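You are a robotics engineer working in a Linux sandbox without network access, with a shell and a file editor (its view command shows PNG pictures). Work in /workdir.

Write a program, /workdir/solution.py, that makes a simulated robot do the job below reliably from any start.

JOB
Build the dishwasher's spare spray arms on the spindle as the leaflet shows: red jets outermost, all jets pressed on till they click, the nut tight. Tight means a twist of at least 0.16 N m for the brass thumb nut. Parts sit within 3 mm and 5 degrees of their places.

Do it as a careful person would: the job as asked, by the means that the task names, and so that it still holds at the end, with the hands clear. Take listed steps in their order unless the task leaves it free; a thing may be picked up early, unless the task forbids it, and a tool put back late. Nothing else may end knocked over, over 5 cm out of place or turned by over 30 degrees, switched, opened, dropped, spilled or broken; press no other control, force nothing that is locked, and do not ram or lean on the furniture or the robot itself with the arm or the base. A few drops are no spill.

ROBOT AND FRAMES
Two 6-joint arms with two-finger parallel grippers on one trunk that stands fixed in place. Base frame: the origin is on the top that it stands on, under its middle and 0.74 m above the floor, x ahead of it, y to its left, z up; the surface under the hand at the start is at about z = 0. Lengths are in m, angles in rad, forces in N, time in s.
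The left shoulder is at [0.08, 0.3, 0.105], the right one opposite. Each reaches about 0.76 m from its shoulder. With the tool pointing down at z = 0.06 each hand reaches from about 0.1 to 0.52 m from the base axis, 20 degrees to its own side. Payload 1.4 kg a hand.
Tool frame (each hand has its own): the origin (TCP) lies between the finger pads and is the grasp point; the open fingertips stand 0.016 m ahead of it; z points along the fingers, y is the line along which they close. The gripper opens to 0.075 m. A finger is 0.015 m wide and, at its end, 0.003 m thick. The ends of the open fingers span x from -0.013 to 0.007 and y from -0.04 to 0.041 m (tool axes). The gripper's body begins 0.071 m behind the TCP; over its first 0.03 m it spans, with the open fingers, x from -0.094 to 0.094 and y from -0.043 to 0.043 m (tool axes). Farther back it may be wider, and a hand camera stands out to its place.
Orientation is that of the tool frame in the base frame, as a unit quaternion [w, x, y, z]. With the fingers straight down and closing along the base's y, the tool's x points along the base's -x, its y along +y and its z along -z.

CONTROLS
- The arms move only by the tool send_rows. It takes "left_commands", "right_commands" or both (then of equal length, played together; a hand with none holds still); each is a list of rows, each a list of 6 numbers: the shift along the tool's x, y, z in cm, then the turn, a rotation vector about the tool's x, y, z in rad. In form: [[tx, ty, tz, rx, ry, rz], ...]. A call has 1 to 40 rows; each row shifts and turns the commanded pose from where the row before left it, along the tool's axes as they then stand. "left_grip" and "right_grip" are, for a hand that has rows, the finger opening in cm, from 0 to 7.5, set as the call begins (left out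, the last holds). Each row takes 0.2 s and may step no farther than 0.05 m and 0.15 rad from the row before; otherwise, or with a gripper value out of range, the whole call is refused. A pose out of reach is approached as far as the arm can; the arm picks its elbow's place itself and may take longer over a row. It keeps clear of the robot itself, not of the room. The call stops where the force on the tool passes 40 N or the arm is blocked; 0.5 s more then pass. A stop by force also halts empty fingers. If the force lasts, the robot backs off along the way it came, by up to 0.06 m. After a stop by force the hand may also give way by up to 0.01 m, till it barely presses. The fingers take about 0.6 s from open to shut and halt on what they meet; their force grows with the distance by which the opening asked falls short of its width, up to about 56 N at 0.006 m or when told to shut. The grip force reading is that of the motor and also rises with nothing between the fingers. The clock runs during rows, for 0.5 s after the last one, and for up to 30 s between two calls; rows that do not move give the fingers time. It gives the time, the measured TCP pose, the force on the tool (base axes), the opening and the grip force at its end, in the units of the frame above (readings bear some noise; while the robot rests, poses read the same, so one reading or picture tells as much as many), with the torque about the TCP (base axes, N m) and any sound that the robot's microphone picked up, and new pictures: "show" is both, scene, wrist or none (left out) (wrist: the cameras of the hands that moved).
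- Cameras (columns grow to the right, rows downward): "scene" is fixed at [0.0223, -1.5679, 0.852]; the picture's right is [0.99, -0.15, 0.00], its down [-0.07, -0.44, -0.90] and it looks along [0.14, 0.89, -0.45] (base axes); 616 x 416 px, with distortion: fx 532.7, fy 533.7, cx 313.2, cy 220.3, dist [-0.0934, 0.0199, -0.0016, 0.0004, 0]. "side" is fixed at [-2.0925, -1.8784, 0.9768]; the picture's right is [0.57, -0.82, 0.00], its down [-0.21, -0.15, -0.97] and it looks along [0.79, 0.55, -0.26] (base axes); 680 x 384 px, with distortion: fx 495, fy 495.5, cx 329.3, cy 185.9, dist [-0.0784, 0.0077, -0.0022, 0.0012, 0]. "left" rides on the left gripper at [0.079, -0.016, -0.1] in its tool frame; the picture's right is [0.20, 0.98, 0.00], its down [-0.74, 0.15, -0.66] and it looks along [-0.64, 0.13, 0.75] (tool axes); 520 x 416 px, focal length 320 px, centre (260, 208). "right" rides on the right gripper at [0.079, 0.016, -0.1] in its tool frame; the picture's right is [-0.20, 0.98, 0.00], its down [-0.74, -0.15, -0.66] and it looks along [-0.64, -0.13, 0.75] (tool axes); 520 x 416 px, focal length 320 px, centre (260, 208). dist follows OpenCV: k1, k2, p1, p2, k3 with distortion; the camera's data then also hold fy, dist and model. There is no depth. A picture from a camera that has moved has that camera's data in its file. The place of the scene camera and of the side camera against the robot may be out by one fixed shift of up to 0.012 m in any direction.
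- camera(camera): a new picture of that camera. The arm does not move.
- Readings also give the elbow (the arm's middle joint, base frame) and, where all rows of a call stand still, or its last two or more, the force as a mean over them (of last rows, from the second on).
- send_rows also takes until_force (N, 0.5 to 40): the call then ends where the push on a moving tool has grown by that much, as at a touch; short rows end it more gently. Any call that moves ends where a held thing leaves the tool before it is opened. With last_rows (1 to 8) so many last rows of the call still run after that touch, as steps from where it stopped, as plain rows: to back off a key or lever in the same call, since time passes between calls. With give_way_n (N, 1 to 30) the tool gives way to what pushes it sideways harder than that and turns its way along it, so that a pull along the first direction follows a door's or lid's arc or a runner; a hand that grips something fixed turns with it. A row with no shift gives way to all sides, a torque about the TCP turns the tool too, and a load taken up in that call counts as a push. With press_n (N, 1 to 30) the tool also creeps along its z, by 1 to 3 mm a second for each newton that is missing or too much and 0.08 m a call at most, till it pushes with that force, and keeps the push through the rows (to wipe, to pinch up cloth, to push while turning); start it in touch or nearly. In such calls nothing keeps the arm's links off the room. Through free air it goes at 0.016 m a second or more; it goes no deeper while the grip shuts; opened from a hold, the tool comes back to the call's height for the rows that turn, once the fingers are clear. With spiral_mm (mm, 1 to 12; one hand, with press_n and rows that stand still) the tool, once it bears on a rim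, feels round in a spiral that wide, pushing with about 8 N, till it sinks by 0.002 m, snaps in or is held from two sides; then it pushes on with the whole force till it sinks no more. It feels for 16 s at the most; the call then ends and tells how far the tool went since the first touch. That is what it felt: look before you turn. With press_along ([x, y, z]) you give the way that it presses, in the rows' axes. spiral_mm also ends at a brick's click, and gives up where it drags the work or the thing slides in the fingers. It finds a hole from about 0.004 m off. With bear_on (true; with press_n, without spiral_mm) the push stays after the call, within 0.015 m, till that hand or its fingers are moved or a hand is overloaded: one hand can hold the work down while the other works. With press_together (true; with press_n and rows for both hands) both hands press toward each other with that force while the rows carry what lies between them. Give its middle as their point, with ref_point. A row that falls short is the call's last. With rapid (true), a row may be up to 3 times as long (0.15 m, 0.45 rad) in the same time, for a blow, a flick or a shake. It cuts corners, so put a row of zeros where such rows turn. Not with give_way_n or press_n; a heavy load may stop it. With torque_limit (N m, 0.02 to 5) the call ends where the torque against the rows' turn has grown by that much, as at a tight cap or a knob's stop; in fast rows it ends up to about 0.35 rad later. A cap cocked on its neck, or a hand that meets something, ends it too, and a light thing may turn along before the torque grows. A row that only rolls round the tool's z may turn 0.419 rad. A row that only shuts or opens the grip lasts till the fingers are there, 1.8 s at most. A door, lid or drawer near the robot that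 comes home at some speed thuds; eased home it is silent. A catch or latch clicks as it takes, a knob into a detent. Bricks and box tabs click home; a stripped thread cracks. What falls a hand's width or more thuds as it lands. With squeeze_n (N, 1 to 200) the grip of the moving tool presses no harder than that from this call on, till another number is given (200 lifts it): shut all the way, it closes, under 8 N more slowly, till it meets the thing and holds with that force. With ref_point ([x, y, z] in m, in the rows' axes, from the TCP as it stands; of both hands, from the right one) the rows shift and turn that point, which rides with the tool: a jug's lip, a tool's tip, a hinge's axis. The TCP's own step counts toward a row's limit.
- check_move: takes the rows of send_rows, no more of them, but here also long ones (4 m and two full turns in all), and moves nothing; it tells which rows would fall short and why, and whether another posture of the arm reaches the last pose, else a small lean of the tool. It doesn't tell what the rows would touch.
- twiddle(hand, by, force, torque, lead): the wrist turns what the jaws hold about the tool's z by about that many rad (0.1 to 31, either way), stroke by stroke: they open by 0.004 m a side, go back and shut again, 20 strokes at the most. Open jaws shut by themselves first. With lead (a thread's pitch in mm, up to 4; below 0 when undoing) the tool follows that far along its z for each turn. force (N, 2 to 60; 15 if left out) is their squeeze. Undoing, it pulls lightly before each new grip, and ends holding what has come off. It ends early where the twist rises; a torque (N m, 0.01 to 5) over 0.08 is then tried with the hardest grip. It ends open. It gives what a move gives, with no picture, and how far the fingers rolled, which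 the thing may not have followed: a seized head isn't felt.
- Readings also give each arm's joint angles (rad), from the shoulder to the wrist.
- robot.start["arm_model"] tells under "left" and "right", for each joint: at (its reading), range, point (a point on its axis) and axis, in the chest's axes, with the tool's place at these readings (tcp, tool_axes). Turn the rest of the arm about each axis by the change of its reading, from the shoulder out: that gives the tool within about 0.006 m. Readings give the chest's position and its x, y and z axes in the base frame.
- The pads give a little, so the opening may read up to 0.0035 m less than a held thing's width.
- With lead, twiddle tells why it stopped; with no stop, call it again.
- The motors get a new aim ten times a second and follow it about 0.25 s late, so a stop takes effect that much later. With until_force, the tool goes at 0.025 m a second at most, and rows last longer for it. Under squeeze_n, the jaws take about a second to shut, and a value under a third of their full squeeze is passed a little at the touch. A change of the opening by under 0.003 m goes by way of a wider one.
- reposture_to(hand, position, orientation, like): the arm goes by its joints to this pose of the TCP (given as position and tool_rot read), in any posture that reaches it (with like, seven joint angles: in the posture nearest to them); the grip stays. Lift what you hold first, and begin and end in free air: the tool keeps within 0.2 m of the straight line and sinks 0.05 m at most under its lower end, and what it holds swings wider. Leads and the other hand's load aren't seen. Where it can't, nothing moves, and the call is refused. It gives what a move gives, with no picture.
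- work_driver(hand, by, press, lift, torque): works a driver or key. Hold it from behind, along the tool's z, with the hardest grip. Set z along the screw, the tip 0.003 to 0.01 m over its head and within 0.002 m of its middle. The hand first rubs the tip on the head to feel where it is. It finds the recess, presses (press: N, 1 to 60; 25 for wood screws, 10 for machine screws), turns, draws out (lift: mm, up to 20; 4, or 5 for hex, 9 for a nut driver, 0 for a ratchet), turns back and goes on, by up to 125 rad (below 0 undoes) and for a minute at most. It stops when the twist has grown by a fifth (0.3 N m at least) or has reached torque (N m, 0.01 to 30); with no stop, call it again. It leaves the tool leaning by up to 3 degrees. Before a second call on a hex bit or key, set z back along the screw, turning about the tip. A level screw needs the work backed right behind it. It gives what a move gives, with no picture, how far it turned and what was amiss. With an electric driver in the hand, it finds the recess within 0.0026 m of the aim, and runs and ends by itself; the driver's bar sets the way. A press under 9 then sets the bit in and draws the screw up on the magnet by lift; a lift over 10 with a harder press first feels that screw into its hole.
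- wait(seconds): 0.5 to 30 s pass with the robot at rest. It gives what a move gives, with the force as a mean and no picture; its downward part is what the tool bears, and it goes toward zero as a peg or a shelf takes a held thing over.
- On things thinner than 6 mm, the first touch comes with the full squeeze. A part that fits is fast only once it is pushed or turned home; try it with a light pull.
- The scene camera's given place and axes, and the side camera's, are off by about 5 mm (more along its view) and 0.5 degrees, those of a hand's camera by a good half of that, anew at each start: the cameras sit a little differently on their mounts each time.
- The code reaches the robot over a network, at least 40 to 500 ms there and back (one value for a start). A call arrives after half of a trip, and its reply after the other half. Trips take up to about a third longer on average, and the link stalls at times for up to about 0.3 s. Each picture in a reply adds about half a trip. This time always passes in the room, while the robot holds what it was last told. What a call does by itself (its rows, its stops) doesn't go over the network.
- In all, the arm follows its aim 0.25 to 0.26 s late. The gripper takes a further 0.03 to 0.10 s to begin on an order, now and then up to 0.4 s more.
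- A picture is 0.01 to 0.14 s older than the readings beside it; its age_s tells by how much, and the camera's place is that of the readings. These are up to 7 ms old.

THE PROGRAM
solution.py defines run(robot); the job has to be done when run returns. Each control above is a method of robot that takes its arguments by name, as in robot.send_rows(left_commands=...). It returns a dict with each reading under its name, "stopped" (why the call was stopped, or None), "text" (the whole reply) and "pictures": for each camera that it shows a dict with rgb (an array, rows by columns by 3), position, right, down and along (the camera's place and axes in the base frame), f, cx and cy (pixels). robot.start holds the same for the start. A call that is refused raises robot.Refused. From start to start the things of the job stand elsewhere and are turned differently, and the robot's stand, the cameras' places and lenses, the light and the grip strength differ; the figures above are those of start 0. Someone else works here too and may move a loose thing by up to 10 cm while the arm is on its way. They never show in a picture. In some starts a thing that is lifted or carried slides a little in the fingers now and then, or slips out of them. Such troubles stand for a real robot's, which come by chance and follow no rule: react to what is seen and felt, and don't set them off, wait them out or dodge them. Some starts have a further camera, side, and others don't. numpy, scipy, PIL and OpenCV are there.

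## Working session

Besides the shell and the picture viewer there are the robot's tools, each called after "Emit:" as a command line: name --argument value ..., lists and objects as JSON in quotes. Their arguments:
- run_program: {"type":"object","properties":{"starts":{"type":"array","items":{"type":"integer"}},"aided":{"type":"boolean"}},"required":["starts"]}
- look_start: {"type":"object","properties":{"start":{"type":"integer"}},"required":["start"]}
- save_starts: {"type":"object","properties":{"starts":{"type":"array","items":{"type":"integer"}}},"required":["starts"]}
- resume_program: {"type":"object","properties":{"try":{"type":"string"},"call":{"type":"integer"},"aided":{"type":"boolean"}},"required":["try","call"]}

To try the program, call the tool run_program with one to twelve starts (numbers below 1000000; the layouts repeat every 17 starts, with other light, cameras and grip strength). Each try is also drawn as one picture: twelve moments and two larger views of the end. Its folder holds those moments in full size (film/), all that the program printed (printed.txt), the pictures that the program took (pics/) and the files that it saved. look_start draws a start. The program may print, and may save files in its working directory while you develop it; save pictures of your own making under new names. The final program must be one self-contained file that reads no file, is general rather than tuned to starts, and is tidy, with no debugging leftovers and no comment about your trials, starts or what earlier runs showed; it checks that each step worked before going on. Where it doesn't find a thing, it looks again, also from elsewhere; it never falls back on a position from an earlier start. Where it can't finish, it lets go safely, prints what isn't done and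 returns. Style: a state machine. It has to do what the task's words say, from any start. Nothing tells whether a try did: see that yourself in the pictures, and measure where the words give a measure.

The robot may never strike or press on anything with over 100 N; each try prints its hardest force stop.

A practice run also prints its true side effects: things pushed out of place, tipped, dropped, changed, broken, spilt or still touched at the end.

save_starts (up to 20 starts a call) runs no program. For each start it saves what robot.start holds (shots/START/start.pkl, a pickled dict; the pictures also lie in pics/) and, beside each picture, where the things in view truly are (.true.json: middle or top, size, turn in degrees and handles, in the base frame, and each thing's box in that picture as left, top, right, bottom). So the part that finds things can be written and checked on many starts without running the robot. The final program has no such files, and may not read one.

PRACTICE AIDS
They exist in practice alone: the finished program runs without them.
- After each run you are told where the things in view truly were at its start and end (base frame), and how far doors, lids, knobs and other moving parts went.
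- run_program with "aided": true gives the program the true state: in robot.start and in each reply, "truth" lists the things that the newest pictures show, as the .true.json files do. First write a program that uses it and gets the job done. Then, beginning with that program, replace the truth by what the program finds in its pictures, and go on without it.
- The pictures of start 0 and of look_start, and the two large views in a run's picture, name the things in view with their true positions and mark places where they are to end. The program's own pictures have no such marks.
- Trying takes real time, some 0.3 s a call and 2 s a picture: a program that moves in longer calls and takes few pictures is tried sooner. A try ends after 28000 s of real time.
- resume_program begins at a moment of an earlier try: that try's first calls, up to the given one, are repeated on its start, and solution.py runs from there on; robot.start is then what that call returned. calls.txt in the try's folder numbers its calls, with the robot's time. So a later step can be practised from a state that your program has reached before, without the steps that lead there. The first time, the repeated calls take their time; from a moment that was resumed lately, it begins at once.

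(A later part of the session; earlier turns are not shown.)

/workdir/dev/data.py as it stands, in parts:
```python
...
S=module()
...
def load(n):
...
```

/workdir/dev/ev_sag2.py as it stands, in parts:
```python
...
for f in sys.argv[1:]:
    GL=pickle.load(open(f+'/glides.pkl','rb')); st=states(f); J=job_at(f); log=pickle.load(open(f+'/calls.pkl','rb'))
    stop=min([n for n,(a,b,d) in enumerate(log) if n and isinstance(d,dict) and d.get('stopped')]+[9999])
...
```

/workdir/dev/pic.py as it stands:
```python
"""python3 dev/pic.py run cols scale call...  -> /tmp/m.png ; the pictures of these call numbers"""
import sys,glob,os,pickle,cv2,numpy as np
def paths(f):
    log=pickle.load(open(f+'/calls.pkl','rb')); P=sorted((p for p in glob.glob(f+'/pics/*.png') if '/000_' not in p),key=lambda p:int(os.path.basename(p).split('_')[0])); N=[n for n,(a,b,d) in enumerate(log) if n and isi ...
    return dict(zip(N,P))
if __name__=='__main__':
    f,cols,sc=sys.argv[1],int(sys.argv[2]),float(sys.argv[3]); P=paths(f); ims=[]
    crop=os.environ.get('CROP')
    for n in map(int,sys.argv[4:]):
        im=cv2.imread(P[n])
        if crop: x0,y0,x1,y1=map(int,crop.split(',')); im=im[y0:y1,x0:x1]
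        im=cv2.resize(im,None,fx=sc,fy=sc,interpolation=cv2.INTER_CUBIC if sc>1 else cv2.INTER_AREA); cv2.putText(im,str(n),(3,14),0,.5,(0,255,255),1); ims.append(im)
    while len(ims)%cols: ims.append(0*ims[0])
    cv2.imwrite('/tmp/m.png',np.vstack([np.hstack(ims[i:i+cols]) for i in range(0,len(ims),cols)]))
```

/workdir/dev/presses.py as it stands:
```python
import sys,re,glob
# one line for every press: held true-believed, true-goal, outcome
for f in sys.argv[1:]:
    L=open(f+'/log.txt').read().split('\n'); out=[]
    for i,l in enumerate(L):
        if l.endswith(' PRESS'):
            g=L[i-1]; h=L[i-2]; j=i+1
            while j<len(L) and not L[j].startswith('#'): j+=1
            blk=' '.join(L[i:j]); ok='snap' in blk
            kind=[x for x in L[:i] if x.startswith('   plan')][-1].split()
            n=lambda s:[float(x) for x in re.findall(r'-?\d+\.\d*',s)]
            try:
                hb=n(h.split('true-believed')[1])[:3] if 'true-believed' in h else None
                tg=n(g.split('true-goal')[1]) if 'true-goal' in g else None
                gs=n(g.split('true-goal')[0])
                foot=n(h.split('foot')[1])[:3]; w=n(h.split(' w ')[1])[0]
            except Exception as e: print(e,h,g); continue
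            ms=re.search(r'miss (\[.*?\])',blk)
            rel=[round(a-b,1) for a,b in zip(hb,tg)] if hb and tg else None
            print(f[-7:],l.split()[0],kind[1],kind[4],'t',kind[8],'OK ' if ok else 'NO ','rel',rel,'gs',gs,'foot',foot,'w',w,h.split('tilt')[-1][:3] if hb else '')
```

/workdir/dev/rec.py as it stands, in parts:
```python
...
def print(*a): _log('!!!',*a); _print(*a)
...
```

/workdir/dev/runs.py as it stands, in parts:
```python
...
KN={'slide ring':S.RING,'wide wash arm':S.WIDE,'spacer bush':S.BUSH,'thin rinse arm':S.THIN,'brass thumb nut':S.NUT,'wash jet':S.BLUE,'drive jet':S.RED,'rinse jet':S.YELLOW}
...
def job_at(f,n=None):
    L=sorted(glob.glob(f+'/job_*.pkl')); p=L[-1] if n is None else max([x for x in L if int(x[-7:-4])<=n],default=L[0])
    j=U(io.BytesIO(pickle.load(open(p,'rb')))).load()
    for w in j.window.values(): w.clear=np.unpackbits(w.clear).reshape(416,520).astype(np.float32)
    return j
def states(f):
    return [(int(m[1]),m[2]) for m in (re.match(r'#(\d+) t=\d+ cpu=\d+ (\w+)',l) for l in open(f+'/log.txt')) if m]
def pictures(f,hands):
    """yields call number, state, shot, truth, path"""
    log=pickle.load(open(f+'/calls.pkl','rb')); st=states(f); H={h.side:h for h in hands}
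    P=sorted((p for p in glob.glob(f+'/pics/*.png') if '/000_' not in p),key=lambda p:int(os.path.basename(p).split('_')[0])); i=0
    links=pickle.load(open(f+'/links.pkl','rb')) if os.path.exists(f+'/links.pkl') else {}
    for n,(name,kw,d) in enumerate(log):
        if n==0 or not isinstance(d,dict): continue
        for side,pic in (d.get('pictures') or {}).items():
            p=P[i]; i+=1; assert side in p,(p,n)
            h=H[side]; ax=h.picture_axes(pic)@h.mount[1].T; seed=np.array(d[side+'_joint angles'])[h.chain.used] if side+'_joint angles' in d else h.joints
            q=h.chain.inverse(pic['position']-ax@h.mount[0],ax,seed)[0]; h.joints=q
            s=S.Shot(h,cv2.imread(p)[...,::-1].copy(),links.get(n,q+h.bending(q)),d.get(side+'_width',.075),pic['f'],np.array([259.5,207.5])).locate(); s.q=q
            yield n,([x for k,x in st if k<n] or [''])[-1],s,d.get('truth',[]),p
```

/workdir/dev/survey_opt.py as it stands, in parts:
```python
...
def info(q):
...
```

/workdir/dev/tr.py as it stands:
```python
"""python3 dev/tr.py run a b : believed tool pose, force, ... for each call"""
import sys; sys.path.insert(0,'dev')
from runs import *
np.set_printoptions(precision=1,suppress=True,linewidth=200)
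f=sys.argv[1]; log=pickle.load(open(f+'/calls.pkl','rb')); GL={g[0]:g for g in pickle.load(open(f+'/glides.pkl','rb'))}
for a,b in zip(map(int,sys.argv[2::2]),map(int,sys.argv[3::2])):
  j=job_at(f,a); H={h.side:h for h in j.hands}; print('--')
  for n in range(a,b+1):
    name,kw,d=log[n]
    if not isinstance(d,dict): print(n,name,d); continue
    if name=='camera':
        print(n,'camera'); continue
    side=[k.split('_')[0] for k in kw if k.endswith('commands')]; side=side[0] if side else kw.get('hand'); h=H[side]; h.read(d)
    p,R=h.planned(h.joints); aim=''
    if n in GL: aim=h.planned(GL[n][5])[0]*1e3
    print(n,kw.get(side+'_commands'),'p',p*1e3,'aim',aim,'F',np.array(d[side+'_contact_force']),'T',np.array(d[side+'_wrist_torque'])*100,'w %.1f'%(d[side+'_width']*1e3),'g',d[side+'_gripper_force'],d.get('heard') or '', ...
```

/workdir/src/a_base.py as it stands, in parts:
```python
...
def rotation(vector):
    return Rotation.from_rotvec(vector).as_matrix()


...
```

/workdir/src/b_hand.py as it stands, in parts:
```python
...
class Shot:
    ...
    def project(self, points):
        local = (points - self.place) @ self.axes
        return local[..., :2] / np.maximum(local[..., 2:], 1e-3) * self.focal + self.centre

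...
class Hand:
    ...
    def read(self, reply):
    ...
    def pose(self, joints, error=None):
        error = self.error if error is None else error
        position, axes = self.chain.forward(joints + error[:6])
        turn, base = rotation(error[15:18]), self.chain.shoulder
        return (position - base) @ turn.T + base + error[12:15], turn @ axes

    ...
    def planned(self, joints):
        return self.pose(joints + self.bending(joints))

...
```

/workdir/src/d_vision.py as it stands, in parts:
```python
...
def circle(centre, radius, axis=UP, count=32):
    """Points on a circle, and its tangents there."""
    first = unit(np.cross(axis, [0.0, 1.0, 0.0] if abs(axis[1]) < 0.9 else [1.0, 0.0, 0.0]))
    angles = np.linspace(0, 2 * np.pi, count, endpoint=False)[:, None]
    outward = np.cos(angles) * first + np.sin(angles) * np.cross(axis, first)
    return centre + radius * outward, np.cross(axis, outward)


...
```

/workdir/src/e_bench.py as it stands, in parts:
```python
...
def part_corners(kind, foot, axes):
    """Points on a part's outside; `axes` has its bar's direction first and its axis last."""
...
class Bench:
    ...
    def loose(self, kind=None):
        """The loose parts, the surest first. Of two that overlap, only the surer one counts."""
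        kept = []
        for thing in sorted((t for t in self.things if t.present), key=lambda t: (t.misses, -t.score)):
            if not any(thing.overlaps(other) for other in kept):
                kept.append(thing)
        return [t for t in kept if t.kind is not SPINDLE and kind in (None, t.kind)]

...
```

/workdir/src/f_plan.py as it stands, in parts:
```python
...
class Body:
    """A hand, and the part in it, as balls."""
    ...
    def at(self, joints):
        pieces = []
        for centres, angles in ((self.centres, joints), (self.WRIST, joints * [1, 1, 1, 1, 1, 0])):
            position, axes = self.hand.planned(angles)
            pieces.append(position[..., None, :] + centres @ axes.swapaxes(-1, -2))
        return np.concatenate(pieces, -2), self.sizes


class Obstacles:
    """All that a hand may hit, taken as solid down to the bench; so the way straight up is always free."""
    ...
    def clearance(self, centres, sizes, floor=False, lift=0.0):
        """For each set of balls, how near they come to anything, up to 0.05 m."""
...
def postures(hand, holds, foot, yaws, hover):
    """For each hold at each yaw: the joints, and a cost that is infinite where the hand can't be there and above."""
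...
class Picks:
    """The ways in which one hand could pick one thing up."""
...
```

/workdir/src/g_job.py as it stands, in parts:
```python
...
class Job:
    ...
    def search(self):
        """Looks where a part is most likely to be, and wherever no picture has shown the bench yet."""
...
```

```bash
cd /workdir; sed -n 276,285p runs/027_start21/log.txt | cut -c1-180; python3 dev/tr.py runs/027_start21 393 399; python3 dev/pic.py runs/027_start21 3 1 394 399 419; cp /tmp/m.png /tmp/m1.png; python3 - <<'E'
import sys; sys.path.insert(0,'dev')
from pic import *
ims=[]
for s,n in [(19,487),(19,530),(21,115),(22,134),(22,154),(24,213),(27,165),(29,423),(29,428),(18,459)]:
    im=cv2.imread(paths(f'runs/027_start{s}')[n])[110:214,208:312]; im=cv2.resize(im,None,fx=3,fy=3,interpolation=cv2.INTER_CUBIC); cv2.putText(im,f'{s} {n}',(3,14),0,.5,(0,255,255),1); ims.append(im)
a=np.vstack([np.hstack(ims[:5]),np.hstack(ims[5:])]); cv2.imwrite('/tmp/m.png',np.vstack([cv2.imread('/tmp/m1.png'),a]))
E
```

```text
#386 t=1166 cpu=107 CHOOSE
   plan thin rinse arm right cost 0.6 tilt 0.45 open 46 at [ 208.2 -202.1   20.4] yaw 357 -> [388.5  39.5  80. ] 
#386 t=1166 cpu=108 FETCH
      settle #389 z 64 miss [-2.1  0.3  0.2] sag [-10.  -0.  -3.  -5.  -1. -10.]
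      look #390 spindle [] arms [('wide', 267.0, [(-90.0, 0)])] new []
    true-believed [0.8 0.1 2.6] tilt 1 yaw -179.0
#390 t=1181 cpu=109 GRASP
      settle #391 z 42 miss [-0.7 -0.1  0.8] sag [-14.   0.  -0. -10.  -4. -16.]
      settle #392 z 24 miss [ 0.9 -0.6  0.3] sag [-11.  -1.   0. -10.  -6. -14.]
      held #394 shift [0.1 0.1 0.2] foot [ 5.8  0.1 24.3] w 30.9 true-believed [ 1.1 -0.9  2.1] tilt 1 yaw -179.0
--
393 6 p [ 202.9 -201.7   24.7] aim  F [-0.1 -0.5 -0.3] T [-2.  5. -3.] w 30.9 g 54.0  
394 camera
395 7 p [ 204.7 -200.1   69.7] aim [ 202.1 -201.8   74.5] F [ 1.4  2.  -2.6] T [  3. -17.  -8.] w 30.9 g 53.8  
396 18 p [382.7  39.1 164.8] aim  F [-3.7 -5.  -4. ] T [9. 0. 3.] w 30.9 g 53.8  
397 17 p [382.4  37.3 138.9] aim [382.9  39.7 148.4] F [-1.4 -1.6 -3.8] T [ 5. -2.  0.] w 31.2 g 54.5  
398 15 p [382.6  38.8 144.2] aim [382.9  39.7 148.4] F [ 0.4  0.2 -0.8] T [ 4.  6. -1.] w 31.2 g 54.4  
399 camera
```

View /tmp/m.png

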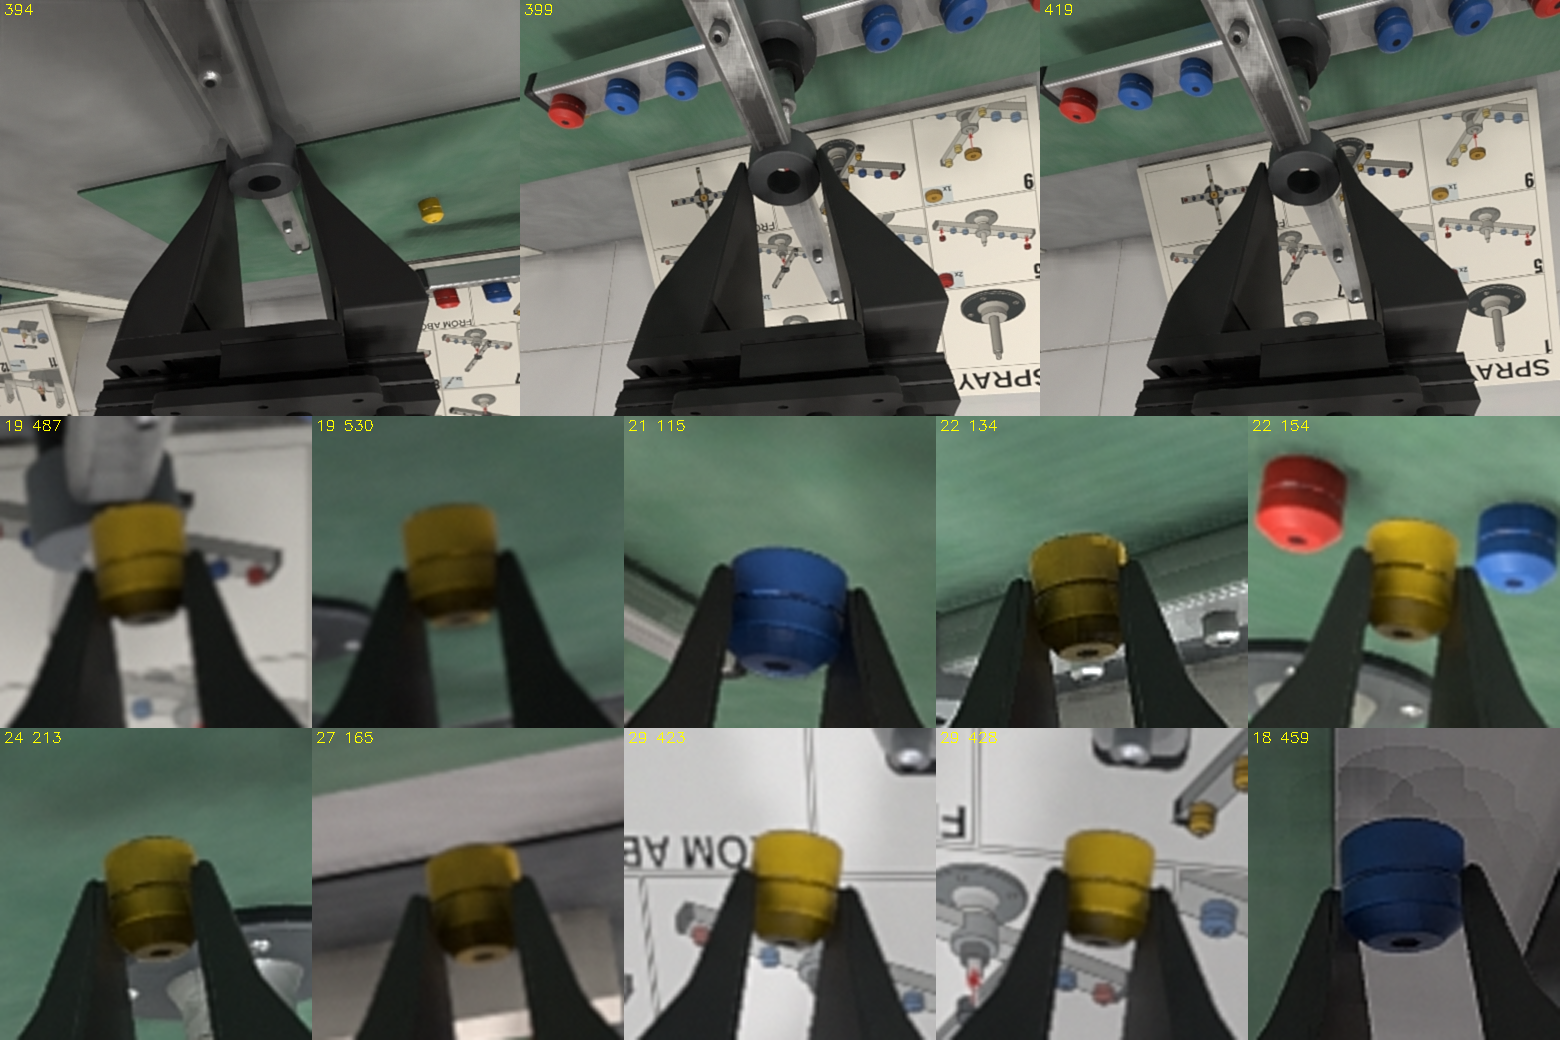

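```bash
cd /workdir; cat > dev/ev_press.py <<'E'
import sys; sys.path.insert(0,'dev')
from runs import *
np.set_printoptions(precision=1,suppress=True,linewidth=200)
rows=[]
for f in sys.argv[1:]:
    GL=pickle.load(open(f+'/glides.pkl','rb')); st=states(f)+[(9999,'')]; log=pickle.load(open(f+'/calls.pkl','rb')); T=open(f+'/log.txt').read()
    for (a,s),(b,_) in zip(st,st[1:]):
        if s!='PRESS': continue
        J=job_at(f,a); H={h.side:h for h in J.hands}; G=[g for g in GL if a<g[0]<=b]; h=H[G[0][1]]
        pl=re.findall(r'plan (\w+) .*?-> \[(.*?)\]',T[:T.index('#%d t'%a)])[-1]; goal=np.array(pl[1].split(),float); r=np.linalg.norm(goal[:2]-J.bench.spindle.top[:2]*1e3)
        k=max(i for i,g in enumerate(G) if g[3]==12); seat=h.planned(G[k][5])[0][2]-0.011; out=[]
        for g in G[k+1:]:
            if g[3]!=3: break
            out.append('%.1f%s'%(1e3*(h.planned(g[7])[0][2]-seat),'*' if log[g[0]][2].get('heard') else ''))
        rows.append((pl[0],round(r/5)*5,f[-2:],a,' '.join(out)))
for r in sorted(rows): print(*r)
E
python3 dev/ev_press.py runs/027_start{18,19,21,22,23,24,26,27,29} | awk '{k=$1" "$2; n[k]++; if ($0 !~ /\*/ || n[k]<9) print}' | cut -c1-70 | pr -2 -t -w 130
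```

```text
blue 55 18 197 5.8 5.4 5.1 4.7 4.3 3.8				 red 130 18 701 1.9 0.6 -4.0*
blue 55 18 209 5.4 5.1 4.7 4.2 3.9 3.8				 red 130 18 725 -0.2 -1.7 -4.1*
blue 55 18 222 6.1 5.7 5.4 5.0 4.5 4.1				 red 130 19 313 1.5 -4.4 -5.4*
blue 55 18 254 5.2 4.1 -1.4*					 red 130 19 336 -1.2 -2.6 -4.1*
blue 55 18 274 5.9 5.5 5.4 5.1 4.8 4.5				 red 130 21 308 1.3 0.6 0.3 -0.0 -0.5 -0.9
blue 55 18 287 6.1 5.9 5.5 5.2 4.7 4.6				 red 130 21 320 1.3 0.6 0.3 -0.3 -0.9 -2.9
blue 55 18 300 6.3 5.8 5.4 5.2 4.7 4.3				 red 130 22 294 1.7 0.5 -0.1 -0.7 -1.0 -1.3
blue 55 18 340 6.0 5.8 5.5 5.0 4.5 4.5				 red 130 23 286 2.5 1.9 1.3 0.7 0.4 -0.6
blue 55 18 352 5.9 5.2 5.1 4.7 4.6 4.5				 yellow 60 18 818 4.4 3.7 3.5 2.9 2.6 2.2
blue 55 18 364 6.4 6.0 5.8 5.4 5.0 4.8				 yellow 60 18 832 4.5 3.9 3.4 3.1 2.9 2.0
blue 55 18 395 6.0 5.8 5.5 5.2 4.7 4.7				 yellow 60 18 847 -0.1*
blue 55 23 134 5.6 5.8 5.5 5.4 5.0 4.8				 yellow 60 18 867 1.9 -2.4*
blue 55 23 210 6.1 5.8 5.4 5.2 4.9 4.7				 yellow 60 19 437 -1.4 -2.7 -3.6*
blue 95 18 442 0.8 -1.1*					 yellow 60 19 487 2.0 1.9 1.4 1.2 -5.2 -5.6
blue 95 18 463 -1.6 -4.2 -7.6 -9.3 -9.9 -10.5			 yellow 60 19 502 2.7 2.1 1.9 1.7 1.1 -4.8
blue 95 18 475 -1.2 -3.2 -6.9 -9.4 -10.0 -12.9			 yellow 60 19 516 3.0 2.8 2.7 2.1 1.6 1.3
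blue 95 18 489 -0.9 -2.5 -4.1 -4.6 -5.5 -5.8			 yellow 60 22 471 0.8 -0.0 -2.6 -4.2 -4.6 -4.7
blue 95 18 520 4.8 3.9 3.7 3.2 2.7 2.4				 yellow 60 29 392 -0.6 -3.3 -3.8 -4.4 -4.7 -5.1
blue 95 18 534 3.5 2.9 2.8 2.3 1.5 1.4				 yellow 110 18 792 0.1 -1.8 -6.4*
blue 95 18 547 3.8 3.4 3.1 2.9 2.4 2.1				 yellow 110 18 889 0.4 -0.9 -5.5*
blue 95 18 578 5.1 4.3 4.0 3.5 3.3 3.2				 yellow 110 19 411 -1.0 -4.1 -6.5*
blue 95 23 167 5.4 5.0 4.6 4.3 4.3 4.2				 yellow 110 19 459 -0.6 -1.6 -4.4 -6.1*
blue 95 26 247 2.3 -1.5 -1.9 -2.5 -2.7 -3.0			 yellow 110 21 501 -0.4 -4.5 -6.3*
blue 95 26 259 4.0 3.3 2.9 -3.4 -4.0 -4.2			 yellow 110 21 568 1.2 -1.0 -3.6 -5.8*
red 130 18 617 3.4 3.1 2.5 2.4 1.9 1.3				 yellow 110 22 448 -1.5 -2.9 -6.6*
red 130 18 631 3.0 2.6 2.0 1.7 1.4 0.9				 yellow 110 22 506 -0.8 -1.8 -6.7*
red 130 18 643 3.9 3.3 2.9 2.5 2.1 1.6				 yellow 110 26 426 -2.9 -4.7 -6.2 -8.0 -7.9 -8.3
red 130 18 687 2.3 1.8 1.2 0.7 0.4 0.0				 yellow 110 27 450 -2.5 -4.1 -5.9 -7.3 -8.1 -8.7
```

```bash
cd /workdir; tail -22 runs/027_start20/log.txt | cut -c1-200; sed -n 1,14p runs/027_start24/log.txt | cut -c1-200
```

```text
#128 t=313 cpu=58 GRASP
      settle #130 z 38 miss [ 0.6  0.3 -2.4] sag [-3.  3. -5.  1. -8.  5.]
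      settle #131 z 25 miss [-0.2  0.5 -0.7] sag [-4.  2. -3.  0. -7.  4.]
      held #133 shift [-0.3  0.2 -0.2] foot [ 3.5  0.2 21.4] w 12.0 true-believed [-0.4 -0.2 -0.6] tilt 0 yaw 92.0
#133 t=328 cpu=59 CARRY
      settle #136 z 64 miss [ 0.5 -0.  -1.9] sag [ 2. -4. -1.  1.  2.  3.]
      look #137 spindle [] arms [] new []
      held #137 shift [-0.   0.  -0.1] foot [ 3.5  0.3 21.4] w 12.0 true-believed [-0.5  0.7 -0.3] tilt 1 yaw 122.0
#137 t=337 cpu=59 PUT_DOWN
      settle #138 z 24 miss [ 0.1 -1.3  0.4] sag [ 4. -3. -1. -4.  3.  5.]
      look #141 spindle [] arms [] new [('yellow rinse jet', array([189.6,  -2.8,  18. ]))]
#141 t=348 cpu=60 CHOOSE
   plan wide wash arm right cost 0.4 tilt 0.30 open 58 at [248.  123.4  28.8] yaw 97 -> [338.5 -60.1  38. ] 
#141 t=348 cpu=64 FETCH
      settle #144 z 68 miss [ 0.5 -0.8  1.9] sag [ 4.  2. -0. -4.  4.  3.]
      look #145 spindle [] arms [] new [('wide wash arm', array([280.2, 209. ,  29. ]))]
!!! the wide wash arm isn't where it was
    true-believed [32.1 86.6  0.2] tilt 0 yaw 97.0
#145 t=361 cpu=65 CHOOSE
!!! can't go on: no hand can get at the wide wash arm
#145 t=361 cpu=74 GIVE_UP
!!! not done: wide wash arm, blue wash jet, red drive jet, spacer bush, thin rinse arm, yellow rinse jet, brass thumb nut, tightening the nut
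#0 t=0 cpu=1 SURVEY
#81 t=150 cpu=40 CHOOSE
   plan slide ring right cost 1.2 tilt 0.45 open 48 at [ 94.9 149.9   8.9] yaw 105 -> [389.3  39.9  29. ] 
#81 t=150 cpu=41 FETCH
      settle #84 z 59 miss [-0.6 -1.5  2.5] sag [-1.  6. -2. -3. -2. -3.]
      look #85 spindle [] arms [] new []
    true-believed [0.3 0.3 0.6] tilt 0 yaw 155.0
#85 t=197 cpu=41 GRASP
      settle #86 z 28 miss [ 1.2 -0.3  0. ] sag [ 0.  6. -2. -3. -3. -2.]
      settle #87 z 19 miss [0.3 0.7 0.8] sag [ 1.  7. -2. -2. -3. -0.]
      held #89 shift [-1.4  0.2 -1.4] foot [ 2.3  0.2 18.7] w 32.1 true-believed [-0.2  2.3 -0.9] tilt 0 yaw 154.0
#89 t=210 cpu=41 CARRY
      settle #93 z 142 miss [-0.1  0.1 -3.8] sag [  3. -12.  -5.   0.   3.   2.]
      look #94 spindle [(array([-0.2, -0.5]), 0.74)] arms [] new []
```

```bash
cd /workdir; python3 dev/presses.py runs/027_start{19,21,22,23,26,27,29} | grep -A1 "NO " | grep -v "^--" | cut -c1-140; python3 dev/tr.py runs/027_start26 249 255 427 435; python3 dev/tr.py runs/027_start27 451 459;  python3 dev/tr.py runs/027_start29 394 401
```

```text
start19 #487 yellow right t 0.72 NO  rel [-0.4, 4.3, 0.4] gs [0.2, 0.8, 0.6] foot [11.2, -3.3, 20.9] w 12.2  0 
start19 #502 yellow right t 0.72 NO  rel [0.6, 3.9, 1.5] gs [0.4, 0.6, 0.8] foot [11.2, -3.2, 20.9] w 12.2  1 
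start19 #516 yellow right t 0.72 NO  rel [0.4, 2.7, 1.2] gs [0.5, 0.8, 1.0] foot [11.1, -3.2, 20.9] w 12.2  0 
start19 #550 yellow left t 0.15 OK  rel [-0.1, 0.4, -0.5] gs [-0.3, -0.1, -0.2] foot [-0.4, 0.2, 20.6] w 12.6  0 
start21 #308 red right t 0.15 NO  rel [0.9, -1.1, -0.2] gs [-1.1, 0.7, 0.4] foot [1.4, 0.3, 21.4] w 16.4  2 
start21 #320 red right t 0.15 NO  rel [-1.5, -1.2, -0.2] gs [-1.2, 0.0, -0.0] foot [1.4, 0.3, 21.4] w 16.6  2 
start21 #335 red right t 0.15 OK  rel [0.4, 0.0, -1.3] gs [-3.9, -0.0, -0.1] foot [1.4, 0.3, 21.4] w 16.5  2 
start22 #294 red right t 0.30 NO  rel [-0.3, -1.4, 0.4] gs [-2.5, 0.7, 0.4] foot [1.6, 0.3, 21.7] w 16.6  0 
start22 #308 red right t 0.30 OK  rel [0.1, -0.8, 0.7] gs [-1.5, 0.5, 0.3] foot [1.6, 0.3, 21.7] w 16.6  0 
start22 #471 yellow right t 0.45 NO  rel [0.2, -0.7, 1.2] gs [0.4, -0.3, 0.6] foot [3.1, 0.9, 21.9] w 12.2  3 
start22 #483 yellow right t 0.45 OK  rel [0.4, 0.7, 1.0] gs [0.3, -0.3, 0.4] foot [3.2, 0.8, 21.9] w 12.1  2 
start23 #134 blue right t 0.00 NO  rel [-0.5, 0.5, -1.2] gs [-1.5, 1.5, -0.8] foot [-1.1, -0.1, 19.9] w 17.1  0 
start23 #147 blue right t 0.00 OK  rel [0.0, 0.0, -1.4] gs [-1.7, 1.9, -1.0] foot [-1.1, -0.1, 19.9] w 16.9  0 
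start23 #167 blue right t 0.15 NO  rel [0.6, 1.0, -1.7] gs [-1.6, 0.8, -0.8] foot [0.2, 0.0, 19.3] w 16.5  0 
start23 #180 blue right t 0.15 OK  rel [-0.5, -0.1, -1.6] gs [-1.9, 1.4, -1.3] foot [0.2, -0.0, 19.3] w 16.5  0 
start23 #210 blue right t 0.00 NO  rel [0.4, 0.9, -1.1] gs [-1.6, -1.6, -1.0] foot [-1.0, -0.1, 19.8] w 16.6  0 
start23 #223 blue right t 0.00 OK  rel [0.0, -0.3, -1.7] gs [-1.6, -1.8, -1.1] foot [-1.0, -0.1, 19.7] w 16.6  0 
start23 #286 red right t 0.15 NO  rel [-0.4, 1.3, -0.2] gs [-1.1, 0.5, -0.3] foot [1.0, -0.3, 21.8] w 16.5  0 
start23 #300 red right t 0.15 OK  rel [0.8, 0.5, -0.1] gs [-1.0, 1.0, -0.7] foot [1.1, -0.3, 21.9] w 16.4  1 
start26 #247 blue left t 0.30 NO  rel [-2.3, 1.4, -1.2] gs [-1.4, 0.8, -0.8] foot [2.2, 1.1, 25.0] w 16.7  9 
start26 #259 blue left t 0.30 NO  rel [-2.1, 1.9, 0.1] gs [-1.4, -0.1, 0.0] foot [2.2, 1.0, 25.0] w 16.7  9 
start26 #273 blue left t 0.30 OK  rel [-1.2, 0.7, -0.5] gs [-1.0, 0.7, -0.7] foot [2.2, 0.8, 25.1] w 16.1  7 
start26 #426 yellow right t 0.45 NO  rel [-2.4, -0.2, 1.1] gs [1.0, 0.3, 1.3] foot [3.2, -0.1, 22.2] w 12.2  0 
start26 #440 yellow right t 0.45 OK  rel [-0.7, 0.5, 0.0] gs [0.9, 0.1, 1.1] foot [3.2, -0.1, 22.2] w 12.2  0 
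start27 #450 yellow right t 0.45 NO  rel [-0.5, 0.4, 0.7] gs [0.5, -0.1, 0.6] foot [2.8, 0.1, 22.7] w 12.2  1 
start27 #463 yellow right t 0.45 OK  rel [-0.7, -0.3, 0.6] gs [0.4, 0.1, 0.5] foot [2.8, 0.2, 22.7] w 12.2  1 
start29 #392 yellow left t 0.45 NO  rel [0.3, -0.6, 0.3] gs [1.0, 0.7, 1.3] foot [3.9, 0.7, 21.9] w 12.2  6 
start29 #405 yellow left t 0.45 OK  rel [0.2, -1.3, 0.8] gs [1.1, -0.1, 1.4] foot [3.9, 0.4, 21.9] w 12.1  5 
--
249 12 p [391.   37.6  82. ] aim [389.7  39.7  77.7] F [ 2.2 -1.9  1.4] T [9. 4. 4.] w 16.7 g 52.2  
250 8 p [390.8  37.3  78.2] aim [389.7  39.7  73.7] F [ 5.  -2.3  1.6] T [ 3.  8. -3.] w 16.7 g 51.9  
251 8 p [391.   37.6  77.8] aim [389.7  39.7  69.7] F [-0.2 -0.1  1.5] T [6. 1. 1.] w 16.7 g 51.9  
252 7 p [390.8  37.   77.1] aim [389.7  39.7  65.7] F [ 2.9 -1.8  3.7] T [-2.  6. -4.] w 16.7 g 51.8  
253 7 p [391.3  37.6  77. ] aim [389.7  39.7  61.7] F [-1.7  1.5  2.6] T [ 1. -4. -1.] w 16.7 g 52.6  
254 7 p [391.4  37.1  76.7] aim [389.7  39.7  57.7] F [ 1.  -0.9  6.7] T [-2.  2. -2.] w 16.7 g 52.5  
255 12 p [390.3  37.5 111.3] aim [389.7  39.7 103.7] F [-5.3  3.9 -3.1] T [-6. -3.  0.] w 16.7 g 52.0  
--
427 17 p [494.9 -58.2 122.4] aim [495.  -57.8 125.6] F [ 0.2 -0.4 -1.8] T [ 1. -2.  2.] w 12.2 g 51.8  
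428 15 p [493.7 -57.7 121.2] aim [495.  -57.8 125.6] F [ 1.1  1.  -0.9] T [1. 3. 4.] w 12.2 g 52.0  
429 15 p [494.6 -59.2 122.5] aim [495.  -57.8 125.6] F [-0.5  0.1 -1.3] T [ 0. -1.  3.] w 12.2 g 51.8  
430 12 p [496.5 -60.1 111.7] aim [495.  -57.8 112.6] F [10.7  5.8  4.3] T [-1.  4. -5.] w 12.2 g 52.3  
431 8 p [496.3 -60.3 109.9] aim [495.  -57.8 108.6] F [-0.4 -1.  -1.8] T [ 4. -2.  3.] w 12.2 g 51.4  
432 8 p [496.5 -60.1 108.4] aim [495.  -57.8 104.6] F [-1.8 -0.8 -2.1] T [ 4. -3. -2.] w 12.2 g 52.3  
433 8 p [496.2 -59.9 106.6] aim [495.  -57.8 100.6] F [9.2 5.3 4.9] T [-8.  9. -2.] w 12.2 g 52.0  
434 8 p [496.1 -59.3 106.7] aim [495.  -57.8  96.6] F [5.7 3.9 4.5] T [-3. 13. -1.] w 12.2 g 52.2  
435 8 p [496.4 -59.  106.3] aim [495.  -57.8  92.6] F [-2.  -0.6  0.5] T [ 2. -2. -1.] w 12.2 g 52.3  
--
451 17 p [ 493.4 -158.8  125.6] aim [ 494.4 -159.9  125.2] F [ 1.9 -0.2 -0.1] T [-1.  5.  0.] w 12.2 g 54.4  
452 12 p [ 494.8 -158.8  111.8] aim [ 494.4 -159.9  112.2] F [-0.3 -1.  -0.5] T [0. 1. 1.] w 12.2 g 54.2  
453 7 p [ 495.  -159.2  110.2] aim [ 494.4 -159.9  108.2] F [2.4 1.  0.9] T [-2.  6.  2.] w 12.2 g 54.2  
454 7 p [ 495.5 -159.3  108.4] aim [ 494.4 -159.9  104.2] F [2.7 0.4 1.8] T [-2. 10. -1.] w 12.2 g 54.3  
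455 7 p [ 495.3 -158.3  107. ] aim [ 494.4 -159.9  100.2] F [4.7 1.4 4.1] T [-3.  8.  1.] w 12.2 g 54.1  
456 7 p [ 495.5 -158.7  106.1] aim [ 494.4 -159.9   96.2] F [2.2 1.1 4.4] T [-4. 12. -1.] w 12.2 g 53.8  
457 7 p [ 495.5 -158.6  105.6] aim [ 494.4 -159.9   92.2] F [2.4 0.7 4.1] T [-4.  8. -4.] w 12.2 g 54.5  
458 12 p [ 493.8 -158.9  141.9] aim [ 494.4 -159.9  138.3] F [-5.  -3.5 -3.5] T [ 3. -5.  6.] w 12.2 g 53.4  
459 4 p [ 494.5 -159.2  163.6] aim [ 494.4 -159.9  158.3] F [-6.4 -2.2 -4.4] T [  3. -11.  -1.] w 12.2 g 54.0  
--
394 12 p [445.7 137.2 114. ] aim [445.6 138.3 112.6] F [ 2.5 -0.6  2.8] T [ 1.  7. -1.] w 12.2 g 54.4  
395 7 p [446.3 136.9 111.3] aim [445.6 138.3 108.6] F [-1.1  0.4  0.8] T [-1.  2. -3.] w 12.2 g 54.1  
396 7 p [446.3 136.8 110.9] aim [445.6 138.3 104.6] F [ 1.5 -0.6  4.8] T [5. 9. 0.] w 12.2 g 53.8  
397 7 p [445.9 136.8 110.3] aim [445.6 138.3 100.6] F [-0.9  1.4  3.3] T [ 1.  7. -3.] w 12.2 g 54.5  
398 7 p [445.9 136.8 109.9] aim [445.6 138.3  96.6] F [-2.2  1.5  3.5] T [4. 3. 2.] w 12.2 g 53.7  
399 7 p [446.2 137.2 109.5] aim [445.6 138.3  92.6] F [ 0.  -0.2  8. ] T [12. 14.  1.] w 12.2 g 54.0  
400 12 p [446.4 137.7 139.1] aim [445.6 138.3 138.6] F [-5.5  2.4 -3.8] T [ 2. -7. -3.] w 12.2 g 53.9  
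401 4 p [445.9 137.7 157.2] aim [445.6 138.3 158.6] F [-4.1  1.6 -3.7] T [  0. -11.   5.] w 12.2 g 54.1  
```

```bash
cd /workdir; cat > /tmp/a.py <<'E'
import sys; sys.path.insert(0,'dev')
from runs import *
np.set_printoptions(precision=1,suppress=True,linewidth=200)
J=job_at('runs/027_start20',145); B=J.bench
for t in B.loose(): print(t.kind.name,t.top*1e3,round(np.degrees(t.yaw)),len(t.sightings),t.misses)
t=B.loose(S.WIDE)[0]
for h in B.hands:
    P=S.Picks(B,h,t); O=S.Obstacles(B,h,t)
    print(h.side,'covered',O.clearance(S.part_corners(t.kind,t.foot,S.rotation(t.yaw*S.UP)),0.006,lift=0.036))
    for hi,(q,c) in P.postures.items():
        print(hi,c.min(1)); cl=O.clearance(*S.Body(h,2*t.kind.radius+S.SNUG).at(q)); print(np.where(c<9e9,cl*1e3,np.nan).T)
E
python3 /tmp/a.py; python3 dev/pic.py runs/027_start20 1 1.5 145
```

```text
spacer bush [ 368.5 -240.1   18.9] 0 16 0
brass thumb nut [ 300.3 -169.6   18. ] 0 15 0
yellow rinse jet [156.6  66.8  16.3] 0 10 0
red drive jet [331.2 187.2  18. ] 0 10 0
blue wash jet [368.8 265.4  18.1] 0 10 0
red drive jet [467.6 206.9  18.1] 0 8 0
yellow rinse jet [ 114.2 -207.4   15. ] 0 7 0
thin rinse arm [ 408.1 -422.3   19.9] 3 7 0
blue wash jet [112.5 -61.7  15.1] 0 5 0
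yellow rinse jet [ 201.6 -194.6   18. ] 0 4 0
blue wash jet [70.4 52.3 15. ] 0 2 0
blue wash jet [188.9 -77.9  18. ] 0 1 0
yellow rinse jet [189.5  -2.7  18. ] 0 1 0
wide wash arm [280.2 209.   29. ] 98 1 0
slide ring [235.9 247.1  12. ] 104 1 0
right covered -0.029305775
0.0 [inf inf inf inf inf inf inf inf inf inf inf inf inf inf inf 0.2 0.2 0.2 inf inf 0.2 0.2 0.2 0.2 0.3 0.2 0.2 0.2 0.2 0.2]
[[ nan  nan  nan  nan  nan  nan  nan  nan  nan  nan  nan  nan  nan  nan  nan 14.9 15.2 16.9  nan  nan 15.4 14.7 15.3 18.1 22.1 15.8 14.4 14.  15.9 19.7]
 [ nan  nan  nan  nan  nan  nan  nan  nan  nan  nan  nan  nan  nan  nan  nan  nan  nan  nan  nan  nan  nan  nan  nan  nan  nan  nan  nan  nan  nan  nan]]
0.002999999999999999 [inf inf inf inf inf inf inf inf inf inf inf inf inf inf inf 0.2 0.2 0.2 inf inf 0.2 0.2 0.2 0.2 0.3 0.2 0.2 0.2 0.2 0.2]
[[ nan  nan  nan  nan  nan  nan  nan  nan  nan  nan  nan  nan  nan  nan  nan 16.  16.4 18.   nan  nan 16.4 15.8 17.1 19.7 24.1 16.4 15.3 15.8 18.1 21.6]
 [ nan  nan  nan  nan  nan  nan  nan  nan  nan  nan  nan  nan  nan  nan  nan  nan  nan  nan  nan  nan  nan  nan  nan  nan  nan  nan  nan  nan  nan  nan]]
left covered -0.029305775
0.0 [0.1 0.1 0.1 0.1 0.1 0.1 0.1 0.1 0.1 0.1 0.1 0.1 0.1 0.1 0.  0.2 0.1 0.1 0.1 0.1 0.2 0.1 0.1 0.1 0.1 0.3 0.2 0.1 0.1 0.1]
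[[ 11.9  13.6  16.7   nan   nan  13.2  16.1  19.    nan   nan  14.6  15.8   nan   nan   nan  14.9   nan   nan   nan   nan  15.4   nan   nan   nan   nan   nan   nan   nan   nan   nan]
 [ 14.1  14.3  13.4  15.   18.6  13.9  15.2  16.2  18.7  23.   13.7  16.6  18.2  21.9  26.6  -0.2  -0.2  -0.2   0.6   8.1 -20.2 -20.2 -20.2 -20.2  -9.1 -37.1 -37.1 -37.1 -29.5 -13.8]]
0.002999999999999999 [0.1 0.1 0.1 0.1 0.1 0.1 0.1 0.1 0.1 0.1 0.1 0.1 0.1 0.1 0.  0.2 0.1 0.1 0.1 0.1 0.2 0.1 0.1 0.1 0.1 0.3 0.2 0.1 0.1 0.1]
[[ 13.4  15.6  18.9   nan   nan  14.8  17.   19.9   nan   nan  15.4  16.8   nan   nan   nan  16.    nan   nan   nan   nan  16.4   nan   nan   nan   nan   nan   nan   nan   nan   nan]
 [ 14.2  15.   15.1  17.1  20.5  14.5  16.4  17.4  20.4  24.7  14.8  17.2  19.5  23.1  28.    2.8   2.8   2.8   3.5  10.3 -17.2 -17.2 -17.2 -17.2  -8.5 -34.1 -34.1 -34.1 -29.5 -13.8]]
```

View /tmp/m.png

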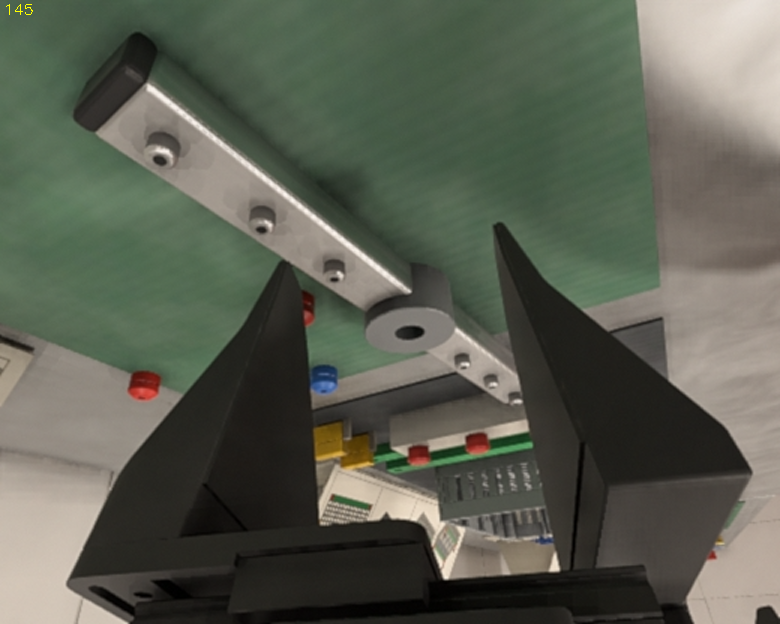

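```bash
cd /workdir; cat > dev/ev_yaw.py <<'E'
import sys,re,numpy as np
E=[]
for f in sys.argv[1:]:
    for l in open(f+'/log.txt'):
        for m in re.finditer(r"\('(wide|thin)', (-?[\d.]+), \[\((-?[\d.]+), (\d+)\)\]\)",l):
            e=(float(m[2])-float(m[3])+90)%180-90; E.append(e)
            if abs(e)>2.2: print(f[-7:],l.split()[1],m[1],'%.1f'%e,'tilt',m[4])
print(len(E),np.percentile(np.abs(E),[50,90,99]))
E
python3 dev/ev_yaw.py runs/027_*
```

```text
start18 #858 thin 2.5 tilt 0
start19 #475 thin 8.0 tilt 0
start19 #534 wide 3.7 tilt 0
start19 #534 thin -2.9 tilt 0
start19 #617 thin 6.1 tilt 0
start21 #219 wide -2.7 tilt 0
start21 #390 wide -3.0 tilt 0
start23 #356 wide 2.5 tilt 0
start23 #356 thin 3.3 tilt 0
start25 #444 thin -5.5 tilt 1
start25 #474 thin -5.7 tilt 3
start25 #546 wide 3.4 tilt 0
start25 #551 wide 4.1 tilt 0
start25 #551 thin -62.2 tilt 0
start25 #554 wide 3.0 tilt 0
start26 #413 wide 9.1 tilt 0
start26 #413 thin 7.1 tilt 0
start26 #452 thin -2.9 tilt 0
start28 #234 wide -8.1 tilt 0
start29 #380 thin 2.3 tilt 0
start29 #414 thin -6.1 tilt 0
539 [0.5  1.32 6.1 ]
```

```bash
cd /workdir; cat > /tmp/a.py <<'E'
import sys; sys.path.insert(0,'dev')
from pic import *
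ims=[]
for s,n in [(19,475),(19,617),(26,413),(28,234),(29,414),(23,356)]:
    im=cv2.imread(paths(f'runs/027_start{s}')[n]); cv2.putText(im,f'{s} {n}',(3,14),0,.5,(0,255,255),1); ims.append(im)
cv2.imwrite('/tmp/m.png',np.vstack([np.hstack(ims[:3]),np.hstack(ims[3:])]))
E
python3 /tmp/a.py
```

```text
(no output)
```

View /tmp/m.png

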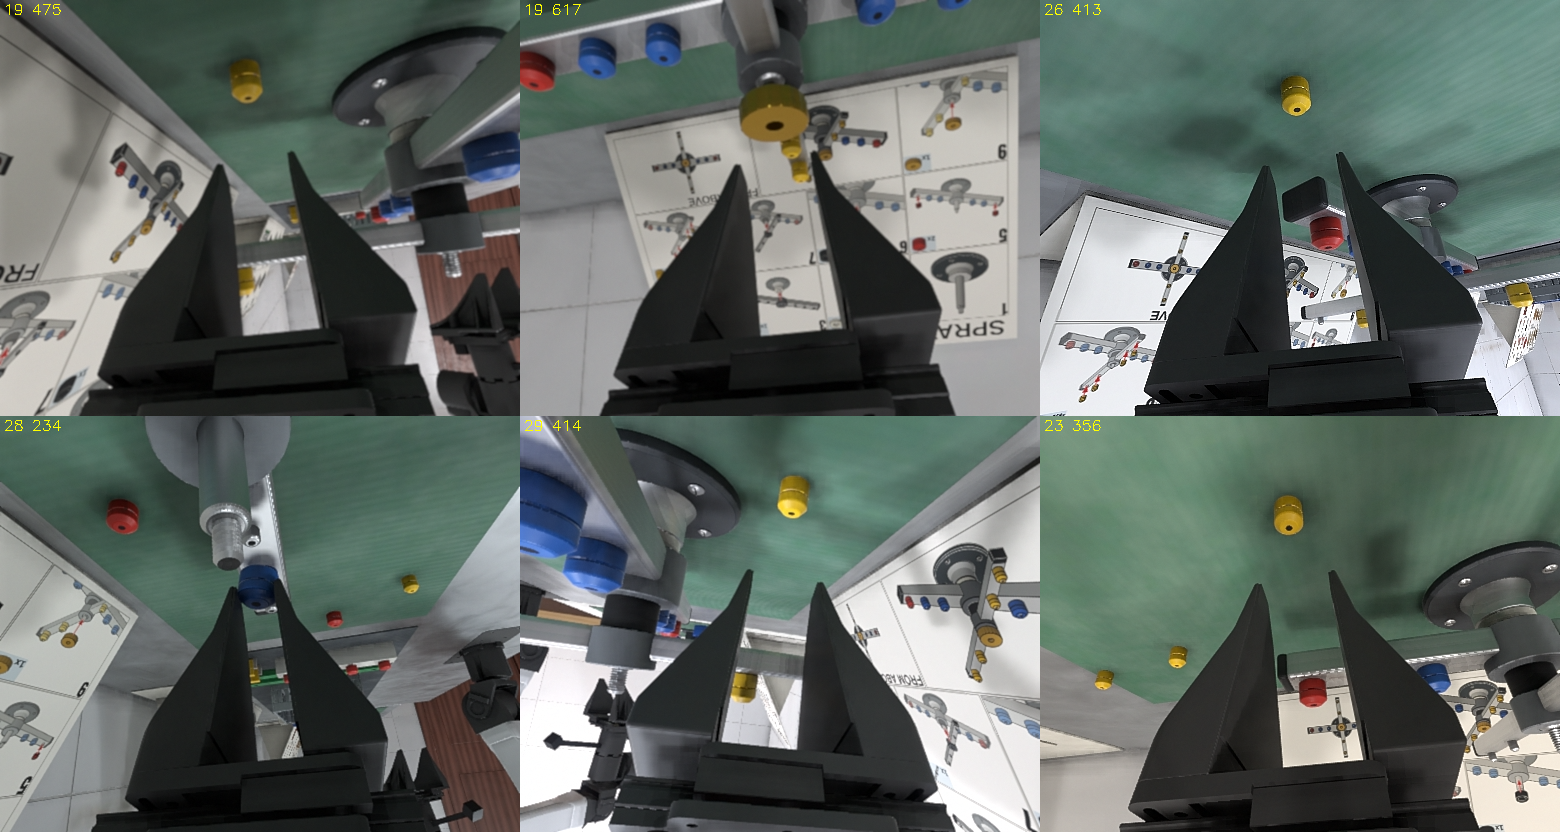

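```bash
cd /workdir; cat > dev/held.py <<'E'
"""collects the pictures of held parts from dev runs -> list of dicts"""
import sys; sys.path.insert(0,'dev')
from runs import *
def held(f):
    T=open(f+'/log.txt').read().split('\n'); info={}; plan=None; first=None
    for l in T:
        if l.startswith('   plan'): plan=l
        m=re.match(r'\s+held #(\d+) shift (.*?) foot \[(.*?)\]',l)
        if m:
            kind=[k for k in S.PARTS if k.name in plan][0]; tilt=float(re.search(r'tilt ([\d.]+)',plan)[1])
            info[int(m[1])]=kind,tilt,np.array(m[3].split(),float)/1e3,(None if m[2]=='None' else np.array(m[2][1:-1].split(),float)/1e3)
    J=job_at(f)
    for n,st,s,truth,p in pictures(f,J.hands):
        if n not in info: continue
        kind,tilt,foot,shift=info[n]; pos,ax=s.hand.pose(s.joints); c=pos+ax@foot+kind.height/2*S.UP
        C=[t for t in truth if KN.get(t['name']) is kind]; t=min(C,key=lambda t:np.linalg.norm(t['centre']-c)) if C else None
        yield dict(f=f,n=n,st=st,shot=s,kind=kind,tilt=tilt,foot=foot,shift=shift,truth=t)
E
cat > /tmp/a.py <<'E'
import sys; sys.path.insert(0,'dev')
from held import *
ims=[]; want={(S.BLUE,0.15),(S.BLUE,0.6),(S.YELLOW,0.15),(S.YELLOW,0.6),(S.RED,0.45),(S.NUT,0.6),(S.BUSH,None),(S.RING,None)}
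for f in ['runs/027_start26','runs/027_start18','runs/027_start19','runs/027_start22']:
  for d in held(f):
    k=d['kind']; key=(k,d['tilt']) if (k,d['tilt']) in want else (k,None)
    if key not in want or d['st']!='CARRY' or d['truth']['tilt']>1 or abs(d['foot'][1])>.001: continue
    want.remove(key); s=d['shot']; pos,ax=s.hand.pose(s.joints); foot=pos+ax@d['foot']; c=s.project(foot+k.height/2*S.UP).round().astype(int); H=32 if k.is_jet else 48; Z=384//(2*H)
    im=cv2.resize(s.rgb[c[1]-H:c[1]+H,c[0]-H:c[0]+H,::-1],None,fx=Z,fy=Z,interpolation=cv2.INTER_CUBIC); im=(255*(im/255.)**.6).astype(np.uint8)
    prof=[(k.radius,0),(k.radius,.007),(k.radius,.0115),(.55*k.radius,.015),(k.hole,.015)] if k.is_jet else [(.0094,0),(k.radius,.005),(k.radius,k.height),(k.hole,k.height)] if k is S.NUT else [(k.radius,0),(k.radius,k.height),(k.hole,k.height)]
    for r,z in prof:
        for p in (s.project(S.circle(foot+z*S.UP,r,count=24)[0])-c+H+.5)*Z-.5: cv2.circle(im,tuple(p.round().astype(int).tolist()),1,(255,255,255),-1)
    ims.append(im)
while len(ims)%4: ims.append(0*ims[0])
cv2.imwrite('/tmp/m.png',np.vstack([np.hstack(ims[i:i+4]) for i in range(0,len(ims),4)]))
E
python3 /tmp/a.py
```

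```text
(no output)
```

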